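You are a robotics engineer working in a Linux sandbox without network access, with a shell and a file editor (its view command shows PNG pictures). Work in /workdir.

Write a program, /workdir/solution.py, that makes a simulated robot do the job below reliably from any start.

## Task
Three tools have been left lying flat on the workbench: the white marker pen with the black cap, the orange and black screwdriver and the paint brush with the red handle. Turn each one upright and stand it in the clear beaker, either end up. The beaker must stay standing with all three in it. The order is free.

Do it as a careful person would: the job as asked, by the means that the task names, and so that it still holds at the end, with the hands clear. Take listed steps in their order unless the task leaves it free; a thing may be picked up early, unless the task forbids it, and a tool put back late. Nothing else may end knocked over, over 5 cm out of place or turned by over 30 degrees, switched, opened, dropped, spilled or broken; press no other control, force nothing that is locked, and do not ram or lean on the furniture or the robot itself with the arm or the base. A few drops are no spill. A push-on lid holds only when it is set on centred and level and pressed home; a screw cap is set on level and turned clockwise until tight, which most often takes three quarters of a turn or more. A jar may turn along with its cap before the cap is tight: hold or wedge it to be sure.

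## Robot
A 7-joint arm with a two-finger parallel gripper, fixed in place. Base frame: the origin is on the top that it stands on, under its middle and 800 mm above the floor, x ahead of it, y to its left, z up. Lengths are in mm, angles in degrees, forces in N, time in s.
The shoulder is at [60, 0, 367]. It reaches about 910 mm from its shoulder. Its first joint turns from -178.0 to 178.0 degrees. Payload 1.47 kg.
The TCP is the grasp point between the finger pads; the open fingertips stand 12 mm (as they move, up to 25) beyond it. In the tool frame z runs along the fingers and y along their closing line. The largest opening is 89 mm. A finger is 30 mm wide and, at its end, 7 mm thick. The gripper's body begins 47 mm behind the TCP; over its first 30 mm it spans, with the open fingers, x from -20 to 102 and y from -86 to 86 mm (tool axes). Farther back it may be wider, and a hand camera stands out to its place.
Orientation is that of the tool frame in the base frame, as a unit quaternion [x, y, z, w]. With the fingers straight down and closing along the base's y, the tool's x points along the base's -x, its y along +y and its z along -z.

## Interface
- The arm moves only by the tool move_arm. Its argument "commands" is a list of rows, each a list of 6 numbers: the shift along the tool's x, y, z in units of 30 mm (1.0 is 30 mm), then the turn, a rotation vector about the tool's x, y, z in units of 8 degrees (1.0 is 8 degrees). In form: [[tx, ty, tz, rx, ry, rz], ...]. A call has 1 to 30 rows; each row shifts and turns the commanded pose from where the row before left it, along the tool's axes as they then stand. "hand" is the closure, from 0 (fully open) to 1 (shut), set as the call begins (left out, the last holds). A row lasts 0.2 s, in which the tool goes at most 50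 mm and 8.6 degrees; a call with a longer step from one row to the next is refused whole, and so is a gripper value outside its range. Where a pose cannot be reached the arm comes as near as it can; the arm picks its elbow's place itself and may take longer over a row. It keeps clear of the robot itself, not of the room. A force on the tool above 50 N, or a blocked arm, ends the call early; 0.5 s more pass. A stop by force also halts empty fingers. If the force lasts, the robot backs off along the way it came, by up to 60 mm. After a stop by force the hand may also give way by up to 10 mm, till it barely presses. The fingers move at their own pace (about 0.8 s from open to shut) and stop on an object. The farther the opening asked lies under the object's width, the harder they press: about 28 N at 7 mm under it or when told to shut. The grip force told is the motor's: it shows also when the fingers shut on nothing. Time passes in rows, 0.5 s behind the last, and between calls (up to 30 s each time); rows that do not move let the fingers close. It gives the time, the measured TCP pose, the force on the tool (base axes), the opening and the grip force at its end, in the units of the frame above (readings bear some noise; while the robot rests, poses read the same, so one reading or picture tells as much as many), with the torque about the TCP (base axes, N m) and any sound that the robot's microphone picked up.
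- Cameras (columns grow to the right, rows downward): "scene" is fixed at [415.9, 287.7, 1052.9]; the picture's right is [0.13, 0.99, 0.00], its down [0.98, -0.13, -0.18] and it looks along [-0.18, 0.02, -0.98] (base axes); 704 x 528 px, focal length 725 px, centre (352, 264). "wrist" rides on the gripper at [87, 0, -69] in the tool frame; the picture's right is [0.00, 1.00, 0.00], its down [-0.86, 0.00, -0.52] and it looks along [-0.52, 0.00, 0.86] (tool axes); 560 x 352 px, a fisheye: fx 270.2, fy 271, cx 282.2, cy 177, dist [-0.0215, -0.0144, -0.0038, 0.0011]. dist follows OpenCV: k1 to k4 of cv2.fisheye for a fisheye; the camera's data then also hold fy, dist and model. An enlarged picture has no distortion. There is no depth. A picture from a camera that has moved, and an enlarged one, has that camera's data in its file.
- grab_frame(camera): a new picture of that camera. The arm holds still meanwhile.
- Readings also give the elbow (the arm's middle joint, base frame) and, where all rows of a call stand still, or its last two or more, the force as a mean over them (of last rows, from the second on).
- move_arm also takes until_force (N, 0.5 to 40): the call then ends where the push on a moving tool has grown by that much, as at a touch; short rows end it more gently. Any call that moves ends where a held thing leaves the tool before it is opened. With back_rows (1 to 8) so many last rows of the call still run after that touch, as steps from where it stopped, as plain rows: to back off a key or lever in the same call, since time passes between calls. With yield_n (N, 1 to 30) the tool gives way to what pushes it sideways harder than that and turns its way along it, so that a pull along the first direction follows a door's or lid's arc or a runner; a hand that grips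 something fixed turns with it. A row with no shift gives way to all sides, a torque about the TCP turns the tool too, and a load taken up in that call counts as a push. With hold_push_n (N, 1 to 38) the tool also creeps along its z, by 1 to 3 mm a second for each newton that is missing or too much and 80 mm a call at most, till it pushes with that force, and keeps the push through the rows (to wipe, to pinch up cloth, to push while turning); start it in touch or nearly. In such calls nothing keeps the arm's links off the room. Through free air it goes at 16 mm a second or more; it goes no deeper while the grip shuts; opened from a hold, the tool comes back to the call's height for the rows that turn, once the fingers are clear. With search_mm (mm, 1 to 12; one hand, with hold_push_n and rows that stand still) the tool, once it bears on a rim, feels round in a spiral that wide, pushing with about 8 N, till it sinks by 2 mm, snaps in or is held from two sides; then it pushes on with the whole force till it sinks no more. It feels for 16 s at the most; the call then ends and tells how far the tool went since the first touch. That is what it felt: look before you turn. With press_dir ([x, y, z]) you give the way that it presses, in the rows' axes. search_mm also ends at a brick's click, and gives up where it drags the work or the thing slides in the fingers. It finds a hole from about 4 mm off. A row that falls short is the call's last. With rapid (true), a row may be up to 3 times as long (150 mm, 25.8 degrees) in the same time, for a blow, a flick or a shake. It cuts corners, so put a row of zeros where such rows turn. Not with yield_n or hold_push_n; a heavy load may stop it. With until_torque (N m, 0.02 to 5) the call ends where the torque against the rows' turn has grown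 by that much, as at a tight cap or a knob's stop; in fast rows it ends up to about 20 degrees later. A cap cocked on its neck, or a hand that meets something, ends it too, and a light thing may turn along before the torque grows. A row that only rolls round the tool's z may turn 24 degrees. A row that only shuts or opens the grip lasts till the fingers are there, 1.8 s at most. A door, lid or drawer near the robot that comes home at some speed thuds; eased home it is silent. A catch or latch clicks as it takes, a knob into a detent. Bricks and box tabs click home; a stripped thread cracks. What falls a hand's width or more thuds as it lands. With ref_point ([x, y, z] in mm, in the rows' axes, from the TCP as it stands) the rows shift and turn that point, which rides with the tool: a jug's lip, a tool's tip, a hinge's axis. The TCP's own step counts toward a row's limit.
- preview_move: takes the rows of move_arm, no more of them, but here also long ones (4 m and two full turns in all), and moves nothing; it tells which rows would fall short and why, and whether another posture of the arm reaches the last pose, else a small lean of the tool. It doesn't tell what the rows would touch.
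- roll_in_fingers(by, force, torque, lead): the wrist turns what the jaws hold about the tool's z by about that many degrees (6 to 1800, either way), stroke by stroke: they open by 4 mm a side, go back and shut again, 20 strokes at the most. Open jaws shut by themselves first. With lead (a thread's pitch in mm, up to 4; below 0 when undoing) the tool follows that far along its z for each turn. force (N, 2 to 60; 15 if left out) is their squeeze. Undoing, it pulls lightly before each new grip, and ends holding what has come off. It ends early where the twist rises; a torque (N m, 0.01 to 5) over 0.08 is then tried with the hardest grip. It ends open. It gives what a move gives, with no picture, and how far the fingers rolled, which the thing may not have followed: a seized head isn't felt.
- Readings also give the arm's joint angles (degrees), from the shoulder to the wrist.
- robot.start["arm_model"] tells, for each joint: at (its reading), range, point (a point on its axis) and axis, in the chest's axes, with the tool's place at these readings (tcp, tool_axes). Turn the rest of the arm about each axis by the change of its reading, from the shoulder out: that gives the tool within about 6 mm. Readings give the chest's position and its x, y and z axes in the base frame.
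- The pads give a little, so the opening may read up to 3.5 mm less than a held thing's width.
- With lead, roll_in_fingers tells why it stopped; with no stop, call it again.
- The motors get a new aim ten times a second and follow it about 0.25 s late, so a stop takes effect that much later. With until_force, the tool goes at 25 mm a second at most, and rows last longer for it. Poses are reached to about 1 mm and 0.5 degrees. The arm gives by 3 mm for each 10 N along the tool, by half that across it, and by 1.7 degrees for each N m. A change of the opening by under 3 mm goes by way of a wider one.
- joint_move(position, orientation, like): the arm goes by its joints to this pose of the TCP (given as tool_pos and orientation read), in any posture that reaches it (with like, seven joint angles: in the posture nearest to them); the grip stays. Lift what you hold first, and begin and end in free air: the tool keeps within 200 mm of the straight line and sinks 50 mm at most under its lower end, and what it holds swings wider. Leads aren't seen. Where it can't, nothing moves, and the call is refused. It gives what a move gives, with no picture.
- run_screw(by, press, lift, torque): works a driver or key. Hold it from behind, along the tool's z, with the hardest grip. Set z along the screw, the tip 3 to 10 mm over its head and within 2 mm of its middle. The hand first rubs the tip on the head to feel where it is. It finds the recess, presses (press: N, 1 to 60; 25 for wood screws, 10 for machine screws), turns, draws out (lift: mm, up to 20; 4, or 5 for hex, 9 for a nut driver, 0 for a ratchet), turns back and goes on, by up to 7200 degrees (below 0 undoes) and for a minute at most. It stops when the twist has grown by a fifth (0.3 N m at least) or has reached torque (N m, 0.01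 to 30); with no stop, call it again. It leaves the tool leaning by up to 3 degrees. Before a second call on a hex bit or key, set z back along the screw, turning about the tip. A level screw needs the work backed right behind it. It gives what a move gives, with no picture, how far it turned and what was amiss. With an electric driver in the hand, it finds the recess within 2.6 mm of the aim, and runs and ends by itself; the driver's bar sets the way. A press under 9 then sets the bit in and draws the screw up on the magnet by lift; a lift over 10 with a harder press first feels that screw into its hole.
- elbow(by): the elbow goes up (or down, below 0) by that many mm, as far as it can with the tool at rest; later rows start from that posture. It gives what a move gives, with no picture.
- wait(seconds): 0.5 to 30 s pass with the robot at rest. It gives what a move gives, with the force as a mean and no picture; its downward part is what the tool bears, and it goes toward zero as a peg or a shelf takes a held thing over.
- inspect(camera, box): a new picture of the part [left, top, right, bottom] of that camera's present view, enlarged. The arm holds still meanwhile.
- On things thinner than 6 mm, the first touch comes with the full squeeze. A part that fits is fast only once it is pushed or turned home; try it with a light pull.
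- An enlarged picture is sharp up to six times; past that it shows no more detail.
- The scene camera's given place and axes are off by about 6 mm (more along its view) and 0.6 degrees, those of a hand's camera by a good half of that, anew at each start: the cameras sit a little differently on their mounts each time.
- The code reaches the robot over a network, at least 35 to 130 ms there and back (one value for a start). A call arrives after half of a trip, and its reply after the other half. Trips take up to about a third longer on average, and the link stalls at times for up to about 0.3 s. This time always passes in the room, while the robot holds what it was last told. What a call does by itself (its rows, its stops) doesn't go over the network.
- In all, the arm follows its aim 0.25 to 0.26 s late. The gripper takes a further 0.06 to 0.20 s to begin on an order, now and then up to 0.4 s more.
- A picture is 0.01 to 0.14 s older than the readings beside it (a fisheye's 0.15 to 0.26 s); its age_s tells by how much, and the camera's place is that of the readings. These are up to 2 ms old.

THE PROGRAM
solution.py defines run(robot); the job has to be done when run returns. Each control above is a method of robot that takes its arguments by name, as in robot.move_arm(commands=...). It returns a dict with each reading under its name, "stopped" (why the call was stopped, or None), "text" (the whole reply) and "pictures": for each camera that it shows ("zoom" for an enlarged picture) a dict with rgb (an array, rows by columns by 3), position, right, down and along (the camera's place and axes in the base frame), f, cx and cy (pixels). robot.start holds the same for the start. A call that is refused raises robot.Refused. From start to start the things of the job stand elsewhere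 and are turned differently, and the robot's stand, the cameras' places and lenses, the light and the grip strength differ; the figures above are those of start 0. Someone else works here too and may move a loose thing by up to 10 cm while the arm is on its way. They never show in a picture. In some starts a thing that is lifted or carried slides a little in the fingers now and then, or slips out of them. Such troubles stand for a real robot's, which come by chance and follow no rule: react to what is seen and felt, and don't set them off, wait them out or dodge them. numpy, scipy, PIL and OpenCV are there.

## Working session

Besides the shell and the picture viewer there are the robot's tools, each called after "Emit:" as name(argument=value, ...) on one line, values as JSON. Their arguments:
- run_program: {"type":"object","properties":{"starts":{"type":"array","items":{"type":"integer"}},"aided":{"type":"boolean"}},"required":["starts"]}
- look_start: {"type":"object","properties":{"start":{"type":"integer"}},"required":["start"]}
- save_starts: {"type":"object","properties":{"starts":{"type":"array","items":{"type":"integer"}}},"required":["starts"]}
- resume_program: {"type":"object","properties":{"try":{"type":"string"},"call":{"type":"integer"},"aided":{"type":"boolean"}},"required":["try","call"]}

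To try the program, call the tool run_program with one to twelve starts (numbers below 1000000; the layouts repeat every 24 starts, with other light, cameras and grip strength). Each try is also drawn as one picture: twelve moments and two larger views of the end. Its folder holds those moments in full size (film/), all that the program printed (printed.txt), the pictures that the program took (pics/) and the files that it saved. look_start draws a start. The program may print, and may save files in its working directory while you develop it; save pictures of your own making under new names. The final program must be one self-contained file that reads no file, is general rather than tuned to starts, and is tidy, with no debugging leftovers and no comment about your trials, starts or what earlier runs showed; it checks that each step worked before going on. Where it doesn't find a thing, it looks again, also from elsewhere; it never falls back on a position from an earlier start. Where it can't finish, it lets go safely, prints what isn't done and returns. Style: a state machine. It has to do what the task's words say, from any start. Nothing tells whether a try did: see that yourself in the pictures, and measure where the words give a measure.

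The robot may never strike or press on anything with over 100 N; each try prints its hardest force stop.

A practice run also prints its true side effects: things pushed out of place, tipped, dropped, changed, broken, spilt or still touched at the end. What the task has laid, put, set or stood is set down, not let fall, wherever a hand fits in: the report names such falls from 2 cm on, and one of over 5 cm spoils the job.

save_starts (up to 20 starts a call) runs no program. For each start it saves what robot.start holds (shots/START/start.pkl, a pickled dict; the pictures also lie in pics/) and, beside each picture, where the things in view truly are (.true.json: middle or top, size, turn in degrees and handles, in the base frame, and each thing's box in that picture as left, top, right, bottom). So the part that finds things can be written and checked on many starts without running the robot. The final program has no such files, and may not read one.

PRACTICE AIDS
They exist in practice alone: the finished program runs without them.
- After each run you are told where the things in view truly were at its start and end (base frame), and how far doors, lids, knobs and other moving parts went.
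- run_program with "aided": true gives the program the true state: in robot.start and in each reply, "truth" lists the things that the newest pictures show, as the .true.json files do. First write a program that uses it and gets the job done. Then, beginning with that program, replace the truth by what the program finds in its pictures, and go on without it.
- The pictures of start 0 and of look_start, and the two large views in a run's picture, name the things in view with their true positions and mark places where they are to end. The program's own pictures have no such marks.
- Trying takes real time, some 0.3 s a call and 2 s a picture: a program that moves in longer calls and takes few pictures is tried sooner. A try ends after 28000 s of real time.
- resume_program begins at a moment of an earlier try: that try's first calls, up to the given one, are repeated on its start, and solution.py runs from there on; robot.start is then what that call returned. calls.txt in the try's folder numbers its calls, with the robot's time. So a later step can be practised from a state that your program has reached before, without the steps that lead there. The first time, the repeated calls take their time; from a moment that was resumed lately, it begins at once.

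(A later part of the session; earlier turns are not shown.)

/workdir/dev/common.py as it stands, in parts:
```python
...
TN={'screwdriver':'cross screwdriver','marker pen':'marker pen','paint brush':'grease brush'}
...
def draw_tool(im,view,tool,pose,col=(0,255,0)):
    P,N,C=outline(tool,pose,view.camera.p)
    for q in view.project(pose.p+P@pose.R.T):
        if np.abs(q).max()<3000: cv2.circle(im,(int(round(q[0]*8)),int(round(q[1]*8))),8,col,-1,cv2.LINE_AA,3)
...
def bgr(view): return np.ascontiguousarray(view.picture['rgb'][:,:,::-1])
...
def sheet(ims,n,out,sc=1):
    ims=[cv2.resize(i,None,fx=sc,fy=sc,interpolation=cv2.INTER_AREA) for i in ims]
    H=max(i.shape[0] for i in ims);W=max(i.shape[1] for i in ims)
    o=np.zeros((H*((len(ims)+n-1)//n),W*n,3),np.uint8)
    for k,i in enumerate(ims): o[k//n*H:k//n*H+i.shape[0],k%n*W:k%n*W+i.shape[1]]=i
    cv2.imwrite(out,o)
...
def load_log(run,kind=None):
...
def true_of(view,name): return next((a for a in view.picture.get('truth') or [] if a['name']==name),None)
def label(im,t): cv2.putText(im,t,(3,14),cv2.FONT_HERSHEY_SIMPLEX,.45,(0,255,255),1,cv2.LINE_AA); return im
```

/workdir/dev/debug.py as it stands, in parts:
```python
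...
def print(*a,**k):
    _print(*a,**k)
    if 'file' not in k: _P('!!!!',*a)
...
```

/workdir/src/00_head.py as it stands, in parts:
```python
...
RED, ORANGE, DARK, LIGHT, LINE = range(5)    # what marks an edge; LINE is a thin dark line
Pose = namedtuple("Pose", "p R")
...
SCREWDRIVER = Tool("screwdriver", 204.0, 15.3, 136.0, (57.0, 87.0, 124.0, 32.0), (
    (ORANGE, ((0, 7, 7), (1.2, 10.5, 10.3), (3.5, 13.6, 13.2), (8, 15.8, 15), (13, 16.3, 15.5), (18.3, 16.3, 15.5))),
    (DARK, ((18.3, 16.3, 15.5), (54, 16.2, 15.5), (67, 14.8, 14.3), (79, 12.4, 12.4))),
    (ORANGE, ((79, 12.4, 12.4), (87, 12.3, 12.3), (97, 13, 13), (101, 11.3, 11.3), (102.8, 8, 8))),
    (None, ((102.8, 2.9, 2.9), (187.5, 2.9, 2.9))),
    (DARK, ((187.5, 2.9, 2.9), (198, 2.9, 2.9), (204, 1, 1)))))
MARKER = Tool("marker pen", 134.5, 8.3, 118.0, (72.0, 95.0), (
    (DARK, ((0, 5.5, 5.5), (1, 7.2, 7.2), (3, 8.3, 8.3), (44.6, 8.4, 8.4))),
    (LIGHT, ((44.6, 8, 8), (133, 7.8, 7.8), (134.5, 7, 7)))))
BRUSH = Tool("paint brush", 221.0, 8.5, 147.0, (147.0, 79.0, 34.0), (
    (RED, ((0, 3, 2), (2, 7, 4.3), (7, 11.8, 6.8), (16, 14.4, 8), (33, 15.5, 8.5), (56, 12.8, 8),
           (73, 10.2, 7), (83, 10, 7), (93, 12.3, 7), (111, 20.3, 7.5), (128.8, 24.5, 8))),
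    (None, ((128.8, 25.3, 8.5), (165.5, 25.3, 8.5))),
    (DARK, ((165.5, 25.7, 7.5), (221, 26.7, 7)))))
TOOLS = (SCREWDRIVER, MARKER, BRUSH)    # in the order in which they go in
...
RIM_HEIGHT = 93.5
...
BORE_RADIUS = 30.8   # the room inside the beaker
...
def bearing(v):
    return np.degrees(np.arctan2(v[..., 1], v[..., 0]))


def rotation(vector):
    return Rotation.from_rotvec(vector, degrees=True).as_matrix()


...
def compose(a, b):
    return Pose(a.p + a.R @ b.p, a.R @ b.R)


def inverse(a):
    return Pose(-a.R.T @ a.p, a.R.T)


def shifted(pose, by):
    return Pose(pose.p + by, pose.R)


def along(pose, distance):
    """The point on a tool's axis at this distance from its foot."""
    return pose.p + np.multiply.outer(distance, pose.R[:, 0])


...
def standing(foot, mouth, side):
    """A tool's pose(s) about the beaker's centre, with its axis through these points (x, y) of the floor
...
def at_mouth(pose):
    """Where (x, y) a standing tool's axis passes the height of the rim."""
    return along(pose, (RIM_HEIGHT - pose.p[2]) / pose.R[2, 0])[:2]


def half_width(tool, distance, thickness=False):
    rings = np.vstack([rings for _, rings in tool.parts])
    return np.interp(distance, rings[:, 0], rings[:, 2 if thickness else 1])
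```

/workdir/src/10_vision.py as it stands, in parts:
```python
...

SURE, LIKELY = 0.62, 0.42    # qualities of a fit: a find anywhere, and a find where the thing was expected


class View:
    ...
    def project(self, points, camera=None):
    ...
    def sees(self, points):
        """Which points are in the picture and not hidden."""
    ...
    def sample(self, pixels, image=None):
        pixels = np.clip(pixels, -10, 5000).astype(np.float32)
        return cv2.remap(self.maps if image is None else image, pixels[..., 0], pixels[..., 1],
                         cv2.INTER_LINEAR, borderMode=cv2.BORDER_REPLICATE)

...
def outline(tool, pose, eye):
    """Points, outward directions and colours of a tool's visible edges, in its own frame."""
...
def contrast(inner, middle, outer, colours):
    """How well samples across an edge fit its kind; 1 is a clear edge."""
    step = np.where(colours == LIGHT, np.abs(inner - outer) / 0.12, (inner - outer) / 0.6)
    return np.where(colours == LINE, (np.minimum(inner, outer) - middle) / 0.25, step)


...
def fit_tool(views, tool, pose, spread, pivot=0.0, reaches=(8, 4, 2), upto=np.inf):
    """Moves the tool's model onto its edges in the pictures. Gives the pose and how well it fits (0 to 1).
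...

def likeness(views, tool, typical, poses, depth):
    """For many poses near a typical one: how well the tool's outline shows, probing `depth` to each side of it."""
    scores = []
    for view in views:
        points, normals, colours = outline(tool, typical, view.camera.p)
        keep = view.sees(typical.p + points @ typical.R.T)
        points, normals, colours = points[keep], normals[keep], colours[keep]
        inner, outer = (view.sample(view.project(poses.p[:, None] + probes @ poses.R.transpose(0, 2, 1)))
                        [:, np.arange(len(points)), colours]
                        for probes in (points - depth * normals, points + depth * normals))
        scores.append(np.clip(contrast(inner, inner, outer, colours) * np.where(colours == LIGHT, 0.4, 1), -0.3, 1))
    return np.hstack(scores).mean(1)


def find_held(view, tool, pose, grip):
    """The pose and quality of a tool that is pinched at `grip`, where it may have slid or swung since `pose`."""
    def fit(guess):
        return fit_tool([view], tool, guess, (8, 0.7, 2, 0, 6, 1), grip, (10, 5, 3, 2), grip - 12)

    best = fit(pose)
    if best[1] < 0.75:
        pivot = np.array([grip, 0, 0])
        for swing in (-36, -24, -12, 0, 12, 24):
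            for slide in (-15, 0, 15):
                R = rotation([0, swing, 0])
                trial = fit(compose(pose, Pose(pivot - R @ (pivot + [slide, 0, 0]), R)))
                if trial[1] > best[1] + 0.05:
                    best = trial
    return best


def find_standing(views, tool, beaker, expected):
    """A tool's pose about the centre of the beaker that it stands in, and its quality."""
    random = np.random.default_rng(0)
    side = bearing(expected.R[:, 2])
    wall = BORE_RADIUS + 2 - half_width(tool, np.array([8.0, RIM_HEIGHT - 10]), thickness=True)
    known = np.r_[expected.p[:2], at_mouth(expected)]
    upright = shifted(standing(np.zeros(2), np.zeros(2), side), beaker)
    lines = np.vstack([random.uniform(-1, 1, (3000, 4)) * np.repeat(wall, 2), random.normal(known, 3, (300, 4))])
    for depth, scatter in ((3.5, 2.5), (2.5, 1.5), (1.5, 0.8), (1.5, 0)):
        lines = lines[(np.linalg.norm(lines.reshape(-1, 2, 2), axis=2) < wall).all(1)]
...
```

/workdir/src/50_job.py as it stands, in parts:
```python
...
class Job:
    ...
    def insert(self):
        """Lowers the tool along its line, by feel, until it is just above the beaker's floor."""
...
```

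```bash
cd /workdir; python - <<'E'
def rep(a,b,n=1):
    global s
    assert s.count(a)>=1,a
    s=s.replace(a,b)
p='src/10_vision.py'; s=open(p).read()
a=s.index('def likeness(')
s=s[:a]+'''def likeness(views, tool, typical, poses, depth):
    """For many poses near a typical one: how well the tool's outline shows, probing `depth` to each side of it."""
    scores = []
    for view in views:
        points, normals, colours = outline(tool, typical, view.camera.p)
        keep = (points[:, 0] < PLAIN_LENGTH) & view.sees(typical.p + points @ typical.R.T)
        points, normals, colours = points[keep], normals[keep], colours[keep]
        if not keep.any():
            continue
        inner, outer = (view.sample(view.project(poses.p[:, None] + probes @ poses.R.transpose(0, 2, 1)))
                        [:, np.arange(len(points)), colours]
                        for probes in (points - depth * normals, points + depth * normals))
        score = np.clip(contrast(inner, inner, outer, colours) * np.where(colours == LIGHT, 0.4, 1), -0.3, 1)
        scores.append(score * np.where(np.abs(normals[:, 0]) > 0.9, 1.5, 0.8))
    return np.hstack(scores).mean(1) if scores else np.zeros(len(poses.p))


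def find_held(view, tool, gripped, last, pinch):
    """The pose and quality of a tool in the fingers.

    It was `gripped` at the distance `pinch` from its foot and seen `last`; it may have slid and swung since.
    """
    def poses(moves):
        R = rotation(np.insert(moves[:, 1:], 0, 0, 1))
        p = np.outer(pinch + moves[:, 0], [1, 0, 0]) - pinch * R[:, :, 0]
        return Pose(gripped.p + p @ gripped.R.T, gripped.R @ R)

    def merit(moves, coarse):
        change = np.abs(moves - known) @ [0.004, 0.004, 0.01]
        return likeness([view], tool, last, poses(moves), 1 + 2.5 * coarse) - np.minimum(change, 0.05 + change / 4)

    since = compose(inverse(gripped), last)
    known = np.r_[along(since, pinch)[0] - pinch, Rotation.from_matrix(since.R).as_rotvec(degrees=True)[1:]]
    random = np.random.default_rng(0)
    moves = np.vstack([random.normal(known, 1, (200, 3)), random.uniform((-25, -45, -3), (25, 15, 3), (3000, 3))])
    guess = poses(climb(merit, moves, np.array([1.5, 1.2, 0.5]))[None])
    return fit_tool([view], tool, Pose(guess.p[0], guess.R[0]), (3, 0.7, 0, 0, 2, 1), pinch, (3, 2), PLAIN_LENGTH)


def find_standing(views, tool, beaker, expected):
    """A tool's pose about the centre of the beaker that it stands in, and its quality."""
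    def poses(lines):
        return shifted(standing(lines[..., :2], lines[..., 2:], bearing(expected.R[:, 2])), beaker)

    def merit(lines, coarse):
        inside = (np.linalg.norm(lines.reshape(-1, 2, 2), axis=2) < wall).all(1)
        score = likeness(views, tool, poses(np.zeros(4)), poses(lines), 1.5 + 2 * coarse)
        return score + inside - np.linalg.norm(lines - known, axis=1) / 400

    wall = BORE_RADIUS + 2 - half_width(tool, np.array([8.0, RIM_HEIGHT - 10]), thickness=True)
    known = np.r_[expected.p[:2], at_mouth(expected)]
    random = np.random.default_rng(0)
    lines = np.vstack([random.normal(known, 3, (300, 4)), random.uniform(-1, 1, (3000, 4)) * np.repeat(wall, 2)])
    pose, quality = fit_tool(views, tool, poses(climb(merit, lines, 2.5)), (1.5, 2, 2, 25 * (tool is BRUSH), 2, 2),
                             50.0, (3, 2), PLAIN_LENGTH)
    return shifted(pose, -beaker), quality


'''
rep('''where the thing was expected
''','''where the thing was expected
PLAIN_LENGTH = 160.0         # of a held or standing tool, only this much from the foot up is looked at
''')
open(p,'w').write(s)

p='src/00_head.py'; s=open(p).read()
rep('''def half_width(''','''def climb(merit, samples, scatter):
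    """The best row that a random search finds from these. merit(rows, coarse) is called with coarse from 1 to 0."""
    random = np.random.default_rng(0)
    for coarse in (1, 0.6, 0.3, 0.15, 0):
        best = samples[np.argsort(-merit(samples, coarse))[:40]]
        samples = np.vstack([best, random.normal(np.repeat(best, 15, 0), scatter * coarse)])
    return best[0]


def half_width(''')
open(p,'w').write(s)
E
cat > dev/t_held.py <<'E'
exec(open('/workdir/dev/common.py').read())
name=sys.argv[1]; ims=[]; tool=[t for t in TOOLS if t.name.startswith(name)][0]
for run in sys.argv[2:]:
    n=-99; last=None
    for e in load_log(run,'held'):
        if e['tool']!=tool.name: continue
        v=e['views'][0]; prior=Pose(*e['prior'])
        if abs(prior.R[2,0])<.02: g=compose(inverse(v.nominal),prior); last=g
        t0=time.time(); pose,q=find_held(v,tool,compose(v.nominal,g),compose(v.nominal,last),tool.grip); dt=time.time()-t0
        last=compose(inverse(v.nominal),pose); d=compose(inverse(g),last); t=true_of(v,TN[tool.name])
        cc=along(pose,{MARKER:75.5,SCREWDRIVER:104,BRUSH:114}[tool]); tilt=np.degrees(np.arcsin(np.clip(pose.R[2,0],-1,1)))
        print(v.file[9:16],v.file[-13:-9],'q %.2f'%q,'foot',d.p,'turn',Rotation.from_matrix(d.R).as_rotvec(degrees=True)[1:],'| err',None if t is None else pose.R.T@(cc-t['centre']),'tilt %.1f true %s'%(tilt,t and (t['tilt']-90 if tool is MARKER else t['tilt'])))
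        im=bgr(v); draw_tool(im,v,tool,pose); ims.append(label(im[:430,170:390].copy(),v.file[9:16]+v.file[-13:-9]))
sheet(ims[:24],8,'dev/t.png',.9)
E
python dev/t_held.py marker runs/009_start{11,7,5,9,10,1,2}
```

```text
start11 /085 q 0.83 foot [-0.19  0.45  0.73] turn [ 0.35 -0.52] | err [-0.42 -0.39 -0.1 ] tilt -0.4 true 0
start11 /088 q 0.85 foot [-0.27  0.04  0.61] turn [ 0.29 -0.4 ] | err [-0.19 -1.31  0.79] tilt 90.0 true 90
start11 /092 q 0.84 foot [-0.32 -0.01  0.13] turn [ 0.06 -0.33] | err [ 0.57 -1.23  0.2 ] tilt 90.0 true 90
start11 /097 q 0.83 foot [-0.26 -0.08  0.64] turn [ 0.32 -0.39] | err [ 0.02 -1.04  0.07] tilt 89.5 true 89
start11 /101 q 0.84 foot [-0.29  0.16  0.27] turn [ 0.13 -0.37] | err [ 0.65 -0.9  -0.24] tilt 89.0 true 89
start11 /106 q 0.85 foot [-0.3  -0.21  0.56] turn [ 0.27 -0.28] | err [-0.24 -1.04  0.53] tilt 89.5 true 89
start11 /110 q 0.84 foot [-0.35 -0.15  0.1 ] turn [ 0.05 -0.13] | err [-0.35 -0.58  0.22] tilt 89.1 true 89
start11 /163 q 0.93 foot [-0.25 -0.2  -0.65] turn [-0.33  0.46] | err [-0.68 -0.01 -0.18] tilt 0.3 true 0
start11 /167 q 0.98 foot [-0.48 -0.94 -1.  ] turn [-0.48  0.08] | err [-0.83 -0.88  0.23] tilt 89.5 true 89
start11 /170 q 0.98 foot [-0.46 -0.83 -0.77] turn [-0.38 -0.15] | err [-0.75 -0.83  0.4 ] tilt 86.2 true 86
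start11 /176 q 0.85 foot [-0.45 -0.61  0.42] turn [ 0.21 -0.26] | err [-0.29 -0.91  0.41] tilt 84.7 true 85
start7/ /107 q 0.81 foot [ 0.08  0.19 -0.43] turn [-0.22 -0.24] | err [-0.7  -0.52 -0.61] tilt 0.1 true 0
start7/ /111 q 0.82 foot [ 0.08 -0.31 -0.51] turn [-0.25  0.53] | err [ 0.18 -0.39 -1.45] tilt 89.6 true 90
start7/ /114 q 0.79 foot [ 0.82 -0.07  0.84] turn [0.4  0.41] | err [ 0.73 -0.61 -0.65] tilt 84.0 true 84
start7/ /124 q 0.69 foot [1.91 1.49 6.58] turn [ 3.18 -0.76] | err [ 1.48 -0.23  1.2 ] tilt 84.4 true 85
start7/ /130 q 0.78 foot [ 1.22 -0.66  1.95] turn [0.94 0.37] | err [ 0.4  -1.11  0.08] tilt 67.1 true 66
start7/ /133 q 0.57 foot [ 0.77 -0.81  1.67] turn [0.8  0.84] | err [ 0.41 -1.09  0.06] tilt 86.4 true 87
start7/ /140 q 0.83 foot [ 0.05 -0.18 -0.07] turn [-0.04  0.45] | err [ 0.04 -0.16  0.33] tilt 83.1 true 83
start7/ /143 q 0.84 foot [ 0.03 -0.11 -0.11] turn [-0.06  0.17] | err [ 0.1  -0.4  -0.02] tilt 88.3 true 88
start7/ /173 q 0.95 foot [-0.06  0.64 -0.86] turn [-0.42 -0.39] | err [-0.79 -0.46  0.2 ] tilt 0.2 true 0
start7/ /177 q 0.85 foot [ 0.05  0.39 -0.77] turn [-0.38  0.03] | err [-0.13 -0.43 -0.8 ] tilt 89.1 true 89
start7/ /180 q 0.89 foot [ 0.1   0.34 -0.68] turn [-0.34 -0.02] | err [-0.06 -0.88 -0.48] tilt 88.7 true 89
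start7/ /189 q 0.78 foot [0.78 0.15 1.  ] turn [0.48 0.16] | err [ 1.05 -0.83  0.08] tilt 87.8 true 88
start7/ /194 q 0.92 foot [0.61 0.33 0.13] turn [ 0.07 -0.01] | err [ 0.78 -0.95  0.05] tilt 88.2 true 88
start7/ /198 q 0.81 foot [ 0.28  0.42 -0.09] turn [-0.05 -0.17] | err [ 0.53 -0.9   0.25] tilt 84.2 true 84
start7/ /206 q 0.78 foot [ 0.05 -1.02  0.16] turn [0.08 0.76] | err [-0.05 -1.22  0.25] tilt 83.6 true 84
start7/ /212 q 0.95 foot [ 0.29  0.29 -0.31] turn [-0.14  0.03] | err [ 0.2  -1.29 -0.01] tilt 86.8 true 87
start7/ /215 q 0.79 foot [0.56 0.21 0.34] turn [0.16 0.06] | err [ 0.78 -1.68  0.41] tilt 84.8 true 85
start7/ /224 q 0.77 foot [ 0.52 -0.49  1.31] turn [0.63 0.63] | err [ 0.06 -0.82 -0.02] tilt 84.0 true 85
start5/ /112 q 0.79 foot [ 0.09 -0.18 -0.94] turn [-0.45  0.29] | err [-0.64 -0.16 -0.14] tilt 0.5 true 0
start5/ /116 q 0.85 foot [-0.15 -0.36 -1.6 ] turn [-0.78 -0.16] | err [ 0.23 -0.06  0.51] tilt 89.2 true 89
start5/ /119 q 0.85 foot [-0.21 -0.34 -1.5 ] turn [-0.74 -0.03] | err [ 0.21 -0.1   0.5 ] tilt 86.3 true 86
start5/ /126 q 0.67 foot [-0.29 -0.58 -0.25] turn [-0.12  0.05] | err [-0.76  0.31  1.17] tilt 84.9 true 85
start9/ /152 q 0.78 foot [-0.18 -0.41  0.64] turn [0.3  0.61] | err [ 0.63 -0.19 -0.68] tilt -0.1 true 0
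start9/ /156 q 0.84 foot [-2.2  -0.45 -0.5 ] turn [-0.25 -0.09] | err [-0.22 -0.42 -1.28] tilt 88.9 true 89
start9/ /159 q 0.83 foot [-2.26 -0.47 -0.3 ] turn [-0.15 -0.1 ] | err [-0.38 -0.08 -1.37] tilt 90.0 true 90
start9/ /167 q 0.68 foot [-3.6  -0.67  0.52] turn [0.24 0.13] | err [-0.15 -0.7  -0.48] tilt 88.4 true 89
start10 /113 q 0.83 foot [-0.02 -0.07  0.28] turn [ 0.13 -0.23] | err [-1.74 -0.52  0.02] tilt -0.1 true 0
start10 /118 q 0.96 foot [ 0.52 -0.23  1.2 ] turn [0.58 0.4 ] | err [ 1.02  0.98 -0.71] tilt 89.6 true 89
start10 /121 q 0.92 foot [ 0.27 -0.29  1.55] turn [0.75 0.13] | err [ 0.08  0.18 -0.41] tilt 84.7 true 85
start10 /130 q 0.74 foot [ 0.53 -0.11  3.09] turn [1.49 0.2 ] | err [0.85 1.06 0.06] tilt 83.7 true 85
start1/ /088 q 0.79 foot [ 0.62 -0.13 -0.74] turn [-0.36  0.2 ] | err [-1.35  0.17 -0.18] tilt 0.4 true 1
start1/ /092 q 0.81 foot [ 0.5  -0.36 -1.31] turn [-0.64 -0.23] | err [ 0.1  -1.24  1.24] tilt 89.4 true 89
start1/ /095 q 0.84 foot [ 0.55 -0.18 -1.06] turn [-0.52  0.01] | err [ 0.39 -0.28  0.07] tilt 90.0 true 90
start1/ /104 q 0.74 foot [ 0.11  0.68 -3.56] turn [-1.73 -0.38] | err [-0.   -0.07  0.21] tilt 89.2 true 90
start2/ /089 q 0.79 foot [-0.56  0.68 -0.53] turn [-0.26 -0.42] | err [-1.52 -0.55 -0.23] tilt 0.2 true 0
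start2/ /093 q 0.85 foot [-0.67  0.46 -1.04] turn [-0.5  -0.07] | err [-0.17  0.77 -0.18] tilt 88.9 true 89
start2/ /096 q 0.82 foot [-0.7   0.48 -0.86] turn [-0.42 -0.11] | err [-0.24  0.27  0.18] tilt 86.1 true 86
start2/ /105 q 0.69 foot [-1.03  0.95  0.09] turn [0.05 0.06] | err [-0.54  1.15 -0.03] tilt 85.2 true 85
```

```bash
cd /workdir && ls -la . src dev runs | head -100 && wc -l src/*.py && cat src/00_head.py
```

```text
.:
total 108
drwxr-xr-x  8 agent agent  4096 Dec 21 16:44 .
drwxr-xr-x 22 root  root   4096 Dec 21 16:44 ..
drwxr-xr-x  2 agent agent  4096 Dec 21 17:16 dev
drwxr-xr-x  2 agent agent  4096 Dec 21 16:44 pics
drwxr-xr-x 19 agent agent  4096 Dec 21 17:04 runs
drwxr-xr-x 14 agent agent  4096 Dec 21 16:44 shots
-rw-r--r--  1 agent agent 77528 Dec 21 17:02 solution.py
drwxr-xr-x  2 agent agent  4096 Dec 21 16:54 src
drwxr-xr-x  3 agent agent  4096 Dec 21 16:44 start0

dev:
total 14092
drwxr-xr-x 2 agent agent    4096 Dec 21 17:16 .
drwxr-xr-x 8 agent agent    4096 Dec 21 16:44 ..
-rw-r--r-- 1 agent agent    1202 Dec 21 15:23 a1.py
-rw-r--r-- 1 agent agent    1031 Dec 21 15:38 a2.py
-rw-r--r-- 1 agent agent     707 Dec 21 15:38 a3.py
-rw-r--r-- 1 agent agent    1320 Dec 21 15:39 a4.py
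-rw-r--r-- 1 agent agent    1126 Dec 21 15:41 a5.py
-rw-r--r-- 1 agent agent    2407 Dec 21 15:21 base.py
-rw-r--r-- 1 agent agent    2568 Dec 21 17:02 common.py
-rw-r--r-- 1 agent agent     506 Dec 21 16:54 corr.pkl
-rw-r--r-- 1 agent agent    5261 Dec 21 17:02 debug.py
-rw-r--r-- 1 agent agent    1445 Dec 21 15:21 e1.py
-rw-r--r-- 1 agent agent    1993 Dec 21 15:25 e2.py
-rw-r--r-- 1 agent agent    3687 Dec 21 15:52 e3.py
-rw-r--r-- 1 agent agent    3665 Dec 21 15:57 e4.py
-rw-r--r-- 1 agent agent    2251 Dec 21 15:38 kin.py
-rw-r--r-- 1 agent agent 3017378 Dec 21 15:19 m1.png
-rw-r--r-- 1 agent agent 2966828 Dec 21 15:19 m2.png
-rw-r--r-- 1 agent agent 3701593 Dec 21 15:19 m3.png
-rw-r--r-- 1 agent agent      82 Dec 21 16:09 mk.sh
-rw-r--r-- 1 agent agent     410 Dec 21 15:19 mont.py
-rw-r--r-- 1 agent agent    2679 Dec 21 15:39 plan.py
-rw-r--r-- 1 agent agent 2699093 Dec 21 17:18 t.png
-rw-r--r-- 1 agent agent  738268 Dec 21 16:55 t1.png
-rw-r--r-- 1 agent agent 1149827 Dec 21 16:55 t2.png
-rw-r--r-- 1 agent agent    1147 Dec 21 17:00 t_beak.py
-rw-r--r-- 1 agent agent    2176 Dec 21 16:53 t_bundle.py
-rw-r--r-- 1 agent agent     829 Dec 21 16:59 t_cand.py
-rw-r--r-- 1 agent agent    1056 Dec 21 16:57 t_find.py
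-rw-r--r-- 1 agent agent    1137 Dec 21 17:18 t_held.py
-rw-r--r-- 1 agent agent     876 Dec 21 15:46 t_map.py
-rw-r--r-- 1 agent agent    1031 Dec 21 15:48 t_plan.py
-rw-r--r-- 1 agent agent    1210 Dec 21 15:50 t_plan2.py
-rw-r--r-- 1 agent agent    2238 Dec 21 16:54 t_prof.py
-rw-r--r-- 1 agent agent     569 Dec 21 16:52 t_rim.py
-rw-r--r-- 1 agent agent     548 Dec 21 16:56 t_see.py
-rw-r--r-- 1 agent agent     409 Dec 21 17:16 t_show.py
-rw-r--r-- 1 agent agent     972 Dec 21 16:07 t_side.py
-rw-r--r-- 1 agent agent    1214 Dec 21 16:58 t_stand.py
-rw-r--r-- 1 agent agent     594 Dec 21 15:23 tile.py
-rw-r--r-- 1 agent agent     531 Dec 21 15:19 truth.py

runs:
total 76
drwxr-xr-x 19 agent agent 4096 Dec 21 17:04 .
drwxr-xr-x  8 agent agent 4096 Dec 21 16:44 ..
drwxr-xr-x  2 agent agent 4096 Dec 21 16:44 003_start0
drwxr-xr-x  2 agent agent 4096 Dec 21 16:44 004_start0
drwxr-xr-x  2 agent agent 4096 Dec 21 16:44 005_start1
drwxr-xr-x  2 agent agent 4096 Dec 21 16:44 006_start1
drwxr-xr-x  2 agent agent 4096 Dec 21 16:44 007_start1
drwxr-xr-x  4 agent agent 4096 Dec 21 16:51 008_start0
drwxr-xr-x  4 agent agent 4096 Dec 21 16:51 008_start3
drwxr-xr-x  4 agent agent 4096 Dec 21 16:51 008_start4
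drwxr-xr-x  4 agent agent 4096 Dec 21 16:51 008_start8
drwxr-xr-x  4 agent agent 4096 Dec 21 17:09 009_start1
drwxr-xr-x  4 agent agent 4096 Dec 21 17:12 009_start10
drwxr-xr-x  4 agent agent 4096 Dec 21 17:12 009_start11
drwxr-xr-x  4 agent agent 4096 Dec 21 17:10 009_start2
drwxr-xr-x  4 agent agent 4096 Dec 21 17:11 009_start5
drwxr-xr-x  4 agent agent 4096 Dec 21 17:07 009_start6
drwxr-xr-x  4 agent agent 4096 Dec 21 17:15 009_start7
drwxr-xr-x  4 agent agent 4096 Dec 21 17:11 009_start9

src:
total 96
drwxr-xr-x 2 agent agent  4096 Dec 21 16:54 .
drwxr-xr-x 8 agent agent  4096 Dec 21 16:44 ..
-rw-r--r-- 1 agent agent  4985 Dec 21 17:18 00_head.py
-rw-r--r-- 1 agent agent 18634 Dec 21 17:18 10_vision.py
-rw-r--r-- 1 agent agent  2487 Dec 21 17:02 15_eyes.py
-rw-r--r-- 1 agent agent  3017 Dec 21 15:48 20_bench.py
-rw-r--r-- 1 agent agent 12221 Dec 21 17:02 30_arm.py
-rw-r--r-- 1 agent agent  6239 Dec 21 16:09 40_plans.py
-rw-r--r-- 1 agent agent  4998 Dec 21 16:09 45_beaker.py
-rw-r--r-- 1 agent agent 20674 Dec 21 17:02 50_job.py
  131 src/00_head.py
  356 src/10_vision.py
   55 src/15_eyes.py
   59 src/20_bench.py
  239 src/30_arm.py
  123 src/40_plans.py
   94 src/45_beaker.py
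  419 src/50_job.py
 1476 total
"""Stand the screwdriver, the marker pen and the paint brush in the clear beaker.

Lengths are in mm and angles in degrees. A pose is a position and a 3x3 matrix of axes.
A tool's own frame has its origin at the foot (the end that goes down into the beaker),
x along the tool and y across its width, which is the line the fingers close on.
"""
from collections import Counter, namedtuple
from copy import copy

import cv2
import numpy as np
from scipy import ndimage
from scipy.optimize import least_squares
from scipy.spatial.transform import Rotation, Slerp

UP = np.array([0.0, 0.0, 1.0])
RED, ORANGE, DARK, LIGHT, LINE = range(5)    # what marks an edge; LINE is a thin dark line

Pose = namedtuple("Pose", "p R")

# parts: (colour, rings); a ring is (distance from the foot, half width, half thickness).
# rest: height of the axis when lying.  grip: where it is held to be stood up.
# balance: where it is held to be laid down elsewhere.
Tool = namedtuple("Tool", "name length rest grip balance parts")

SCREWDRIVER = Tool("screwdriver", 204.0, 15.3, 136.0, (57.0, 87.0, 124.0, 32.0), (
    (ORANGE, ((0, 7, 7), (1.2, 10.5, 10.3), (3.5, 13.6, 13.2), (8, 15.8, 15), (13, 16.3, 15.5), (18.3, 16.3, 15.5))),
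    (DARK, ((18.3, 16.3, 15.5), (54, 16.2, 15.5), (67, 14.8, 14.3), (79, 12.4, 12.4))),
    (ORANGE, ((79, 12.4, 12.4), (87, 12.3, 12.3), (97, 13, 13), (101, 11.3, 11.3), (102.8, 8, 8))),
    (None, ((102.8, 2.9, 2.9), (187.5, 2.9, 2.9))),
    (DARK, ((187.5, 2.9, 2.9), (198, 2.9, 2.9), (204, 1, 1)))))
MARKER = Tool("marker pen", 134.5, 8.3, 118.0, (72.0, 95.0), (
    (DARK, ((0, 5.5, 5.5), (1, 7.2, 7.2), (3, 8.3, 8.3), (44.6, 8.4, 8.4))),
    (LIGHT, ((44.6, 8, 8), (133, 7.8, 7.8), (134.5, 7, 7)))))
BRUSH = Tool("paint brush", 221.0, 8.5, 147.0, (147.0, 79.0, 34.0), (
    (RED, ((0, 3, 2), (2, 7, 4.3), (7, 11.8, 6.8), (16, 14.4, 8), (33, 15.5, 8.5), (56, 12.8, 8),
           (73, 10.2, 7), (83, 10, 7), (93, 12.3, 7), (111, 20.3, 7.5), (128.8, 24.5, 8))),
    (None, ((128.8, 25.3, 8.5), (165.5, 25.3, 8.5))),
    (DARK, ((165.5, 25.7, 7.5), (221, 26.7, 7)))))
TOOLS = (SCREWDRIVER, MARKER, BRUSH)    # in the order in which they go in

RIM_RADIUS = 33.8    # middle of the dark bead round the beaker's mouth
RIM_HEIGHT = 93.5
RING_RADIUS = 24.6   # middle of the dark ring in its floor
RING_HEIGHT = 0.5
BORE_RADIUS = 30.8   # the room inside the beaker
FLOOR_HEIGHT = 3.5


# ---------------------------------------------------------------- geometry

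def unit(v):
    v = np.asarray(v, float)
    return v / np.linalg.norm(v, axis=-1, keepdims=True)


def heading(angle):
    """The level unit vector(s) at this angle from the base's x."""
    a = np.radians(angle)
    return np.stack([np.cos(a), np.sin(a), np.zeros_like(a)], -1)


def bearing(v):
    return np.degrees(np.arctan2(v[..., 1], v[..., 0]))


def rotation(vector):
    return Rotation.from_rotvec(vector, degrees=True).as_matrix()


def angle_between(R0, R1):
    return np.degrees(Rotation.from_matrix(R0.T @ R1).magnitude())


def compose(a, b):
    return Pose(a.p + a.R @ b.p, a.R @ b.R)


def inverse(a):
    return Pose(-a.R.T @ a.p, a.R.T)


def shifted(pose, by):
    return Pose(pose.p + by, pose.R)


def along(pose, distance):
    """The point on a tool's axis at this distance from its foot."""
    return pose.p + np.multiply.outer(distance, pose.R[:, 0])


def displacement(tool, a, b):
    """How far the tool's ends lie apart in two poses."""
    ends = np.array([0, tool.length])
    return np.linalg.norm(along(a, ends) - along(b, ends), axis=1).max()


def lying(tool, middle, angle):
    axis = heading(angle)
    foot = np.array([middle[0], middle[1], tool.rest]) - axis * tool.length / 2
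    return Pose(foot, np.column_stack([axis, np.cross(UP, axis), UP]))


def standing(foot, mouth, side):
    """A tool's pose(s) about the beaker's centre, with its axis through these points (x, y) of the floor
    and of the mouth, and its z toward the angle `side`, from where the hand holds it."""
    foot, mouth = np.insert(foot, 2, FLOOR_HEIGHT, -1), np.insert(mouth, 2, RIM_HEIGHT, -1)
    x = unit(mouth - foot)
    y = unit(np.cross(heading(side), x))
    return Pose(foot, np.stack([x, y, np.cross(x, y)], -1))


def at_mouth(pose):
    """Where (x, y) a standing tool's axis passes the height of the rim."""
    return along(pose, (RIM_HEIGHT - pose.p[2]) / pose.R[2, 0])[:2]


def climb(merit, samples, scatter):
    """The best row that a random search finds from these. merit(rows, coarse) is called with coarse from 1 to 0."""
    random = np.random.default_rng(0)
    for coarse in (1, 0.6, 0.3, 0.15, 0):
        best = samples[np.argsort(-merit(samples, coarse))[:40]]
        samples = np.vstack([best, random.normal(np.repeat(best, 15, 0), scatter * coarse)])
    return best[0]


def half_width(tool, distance, thickness=False):
    rings = np.vstack([rings for _, rings in tool.parts])
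    return np.interp(distance, rings[:, 0], rings[:, 2 if thickness else 1])
```

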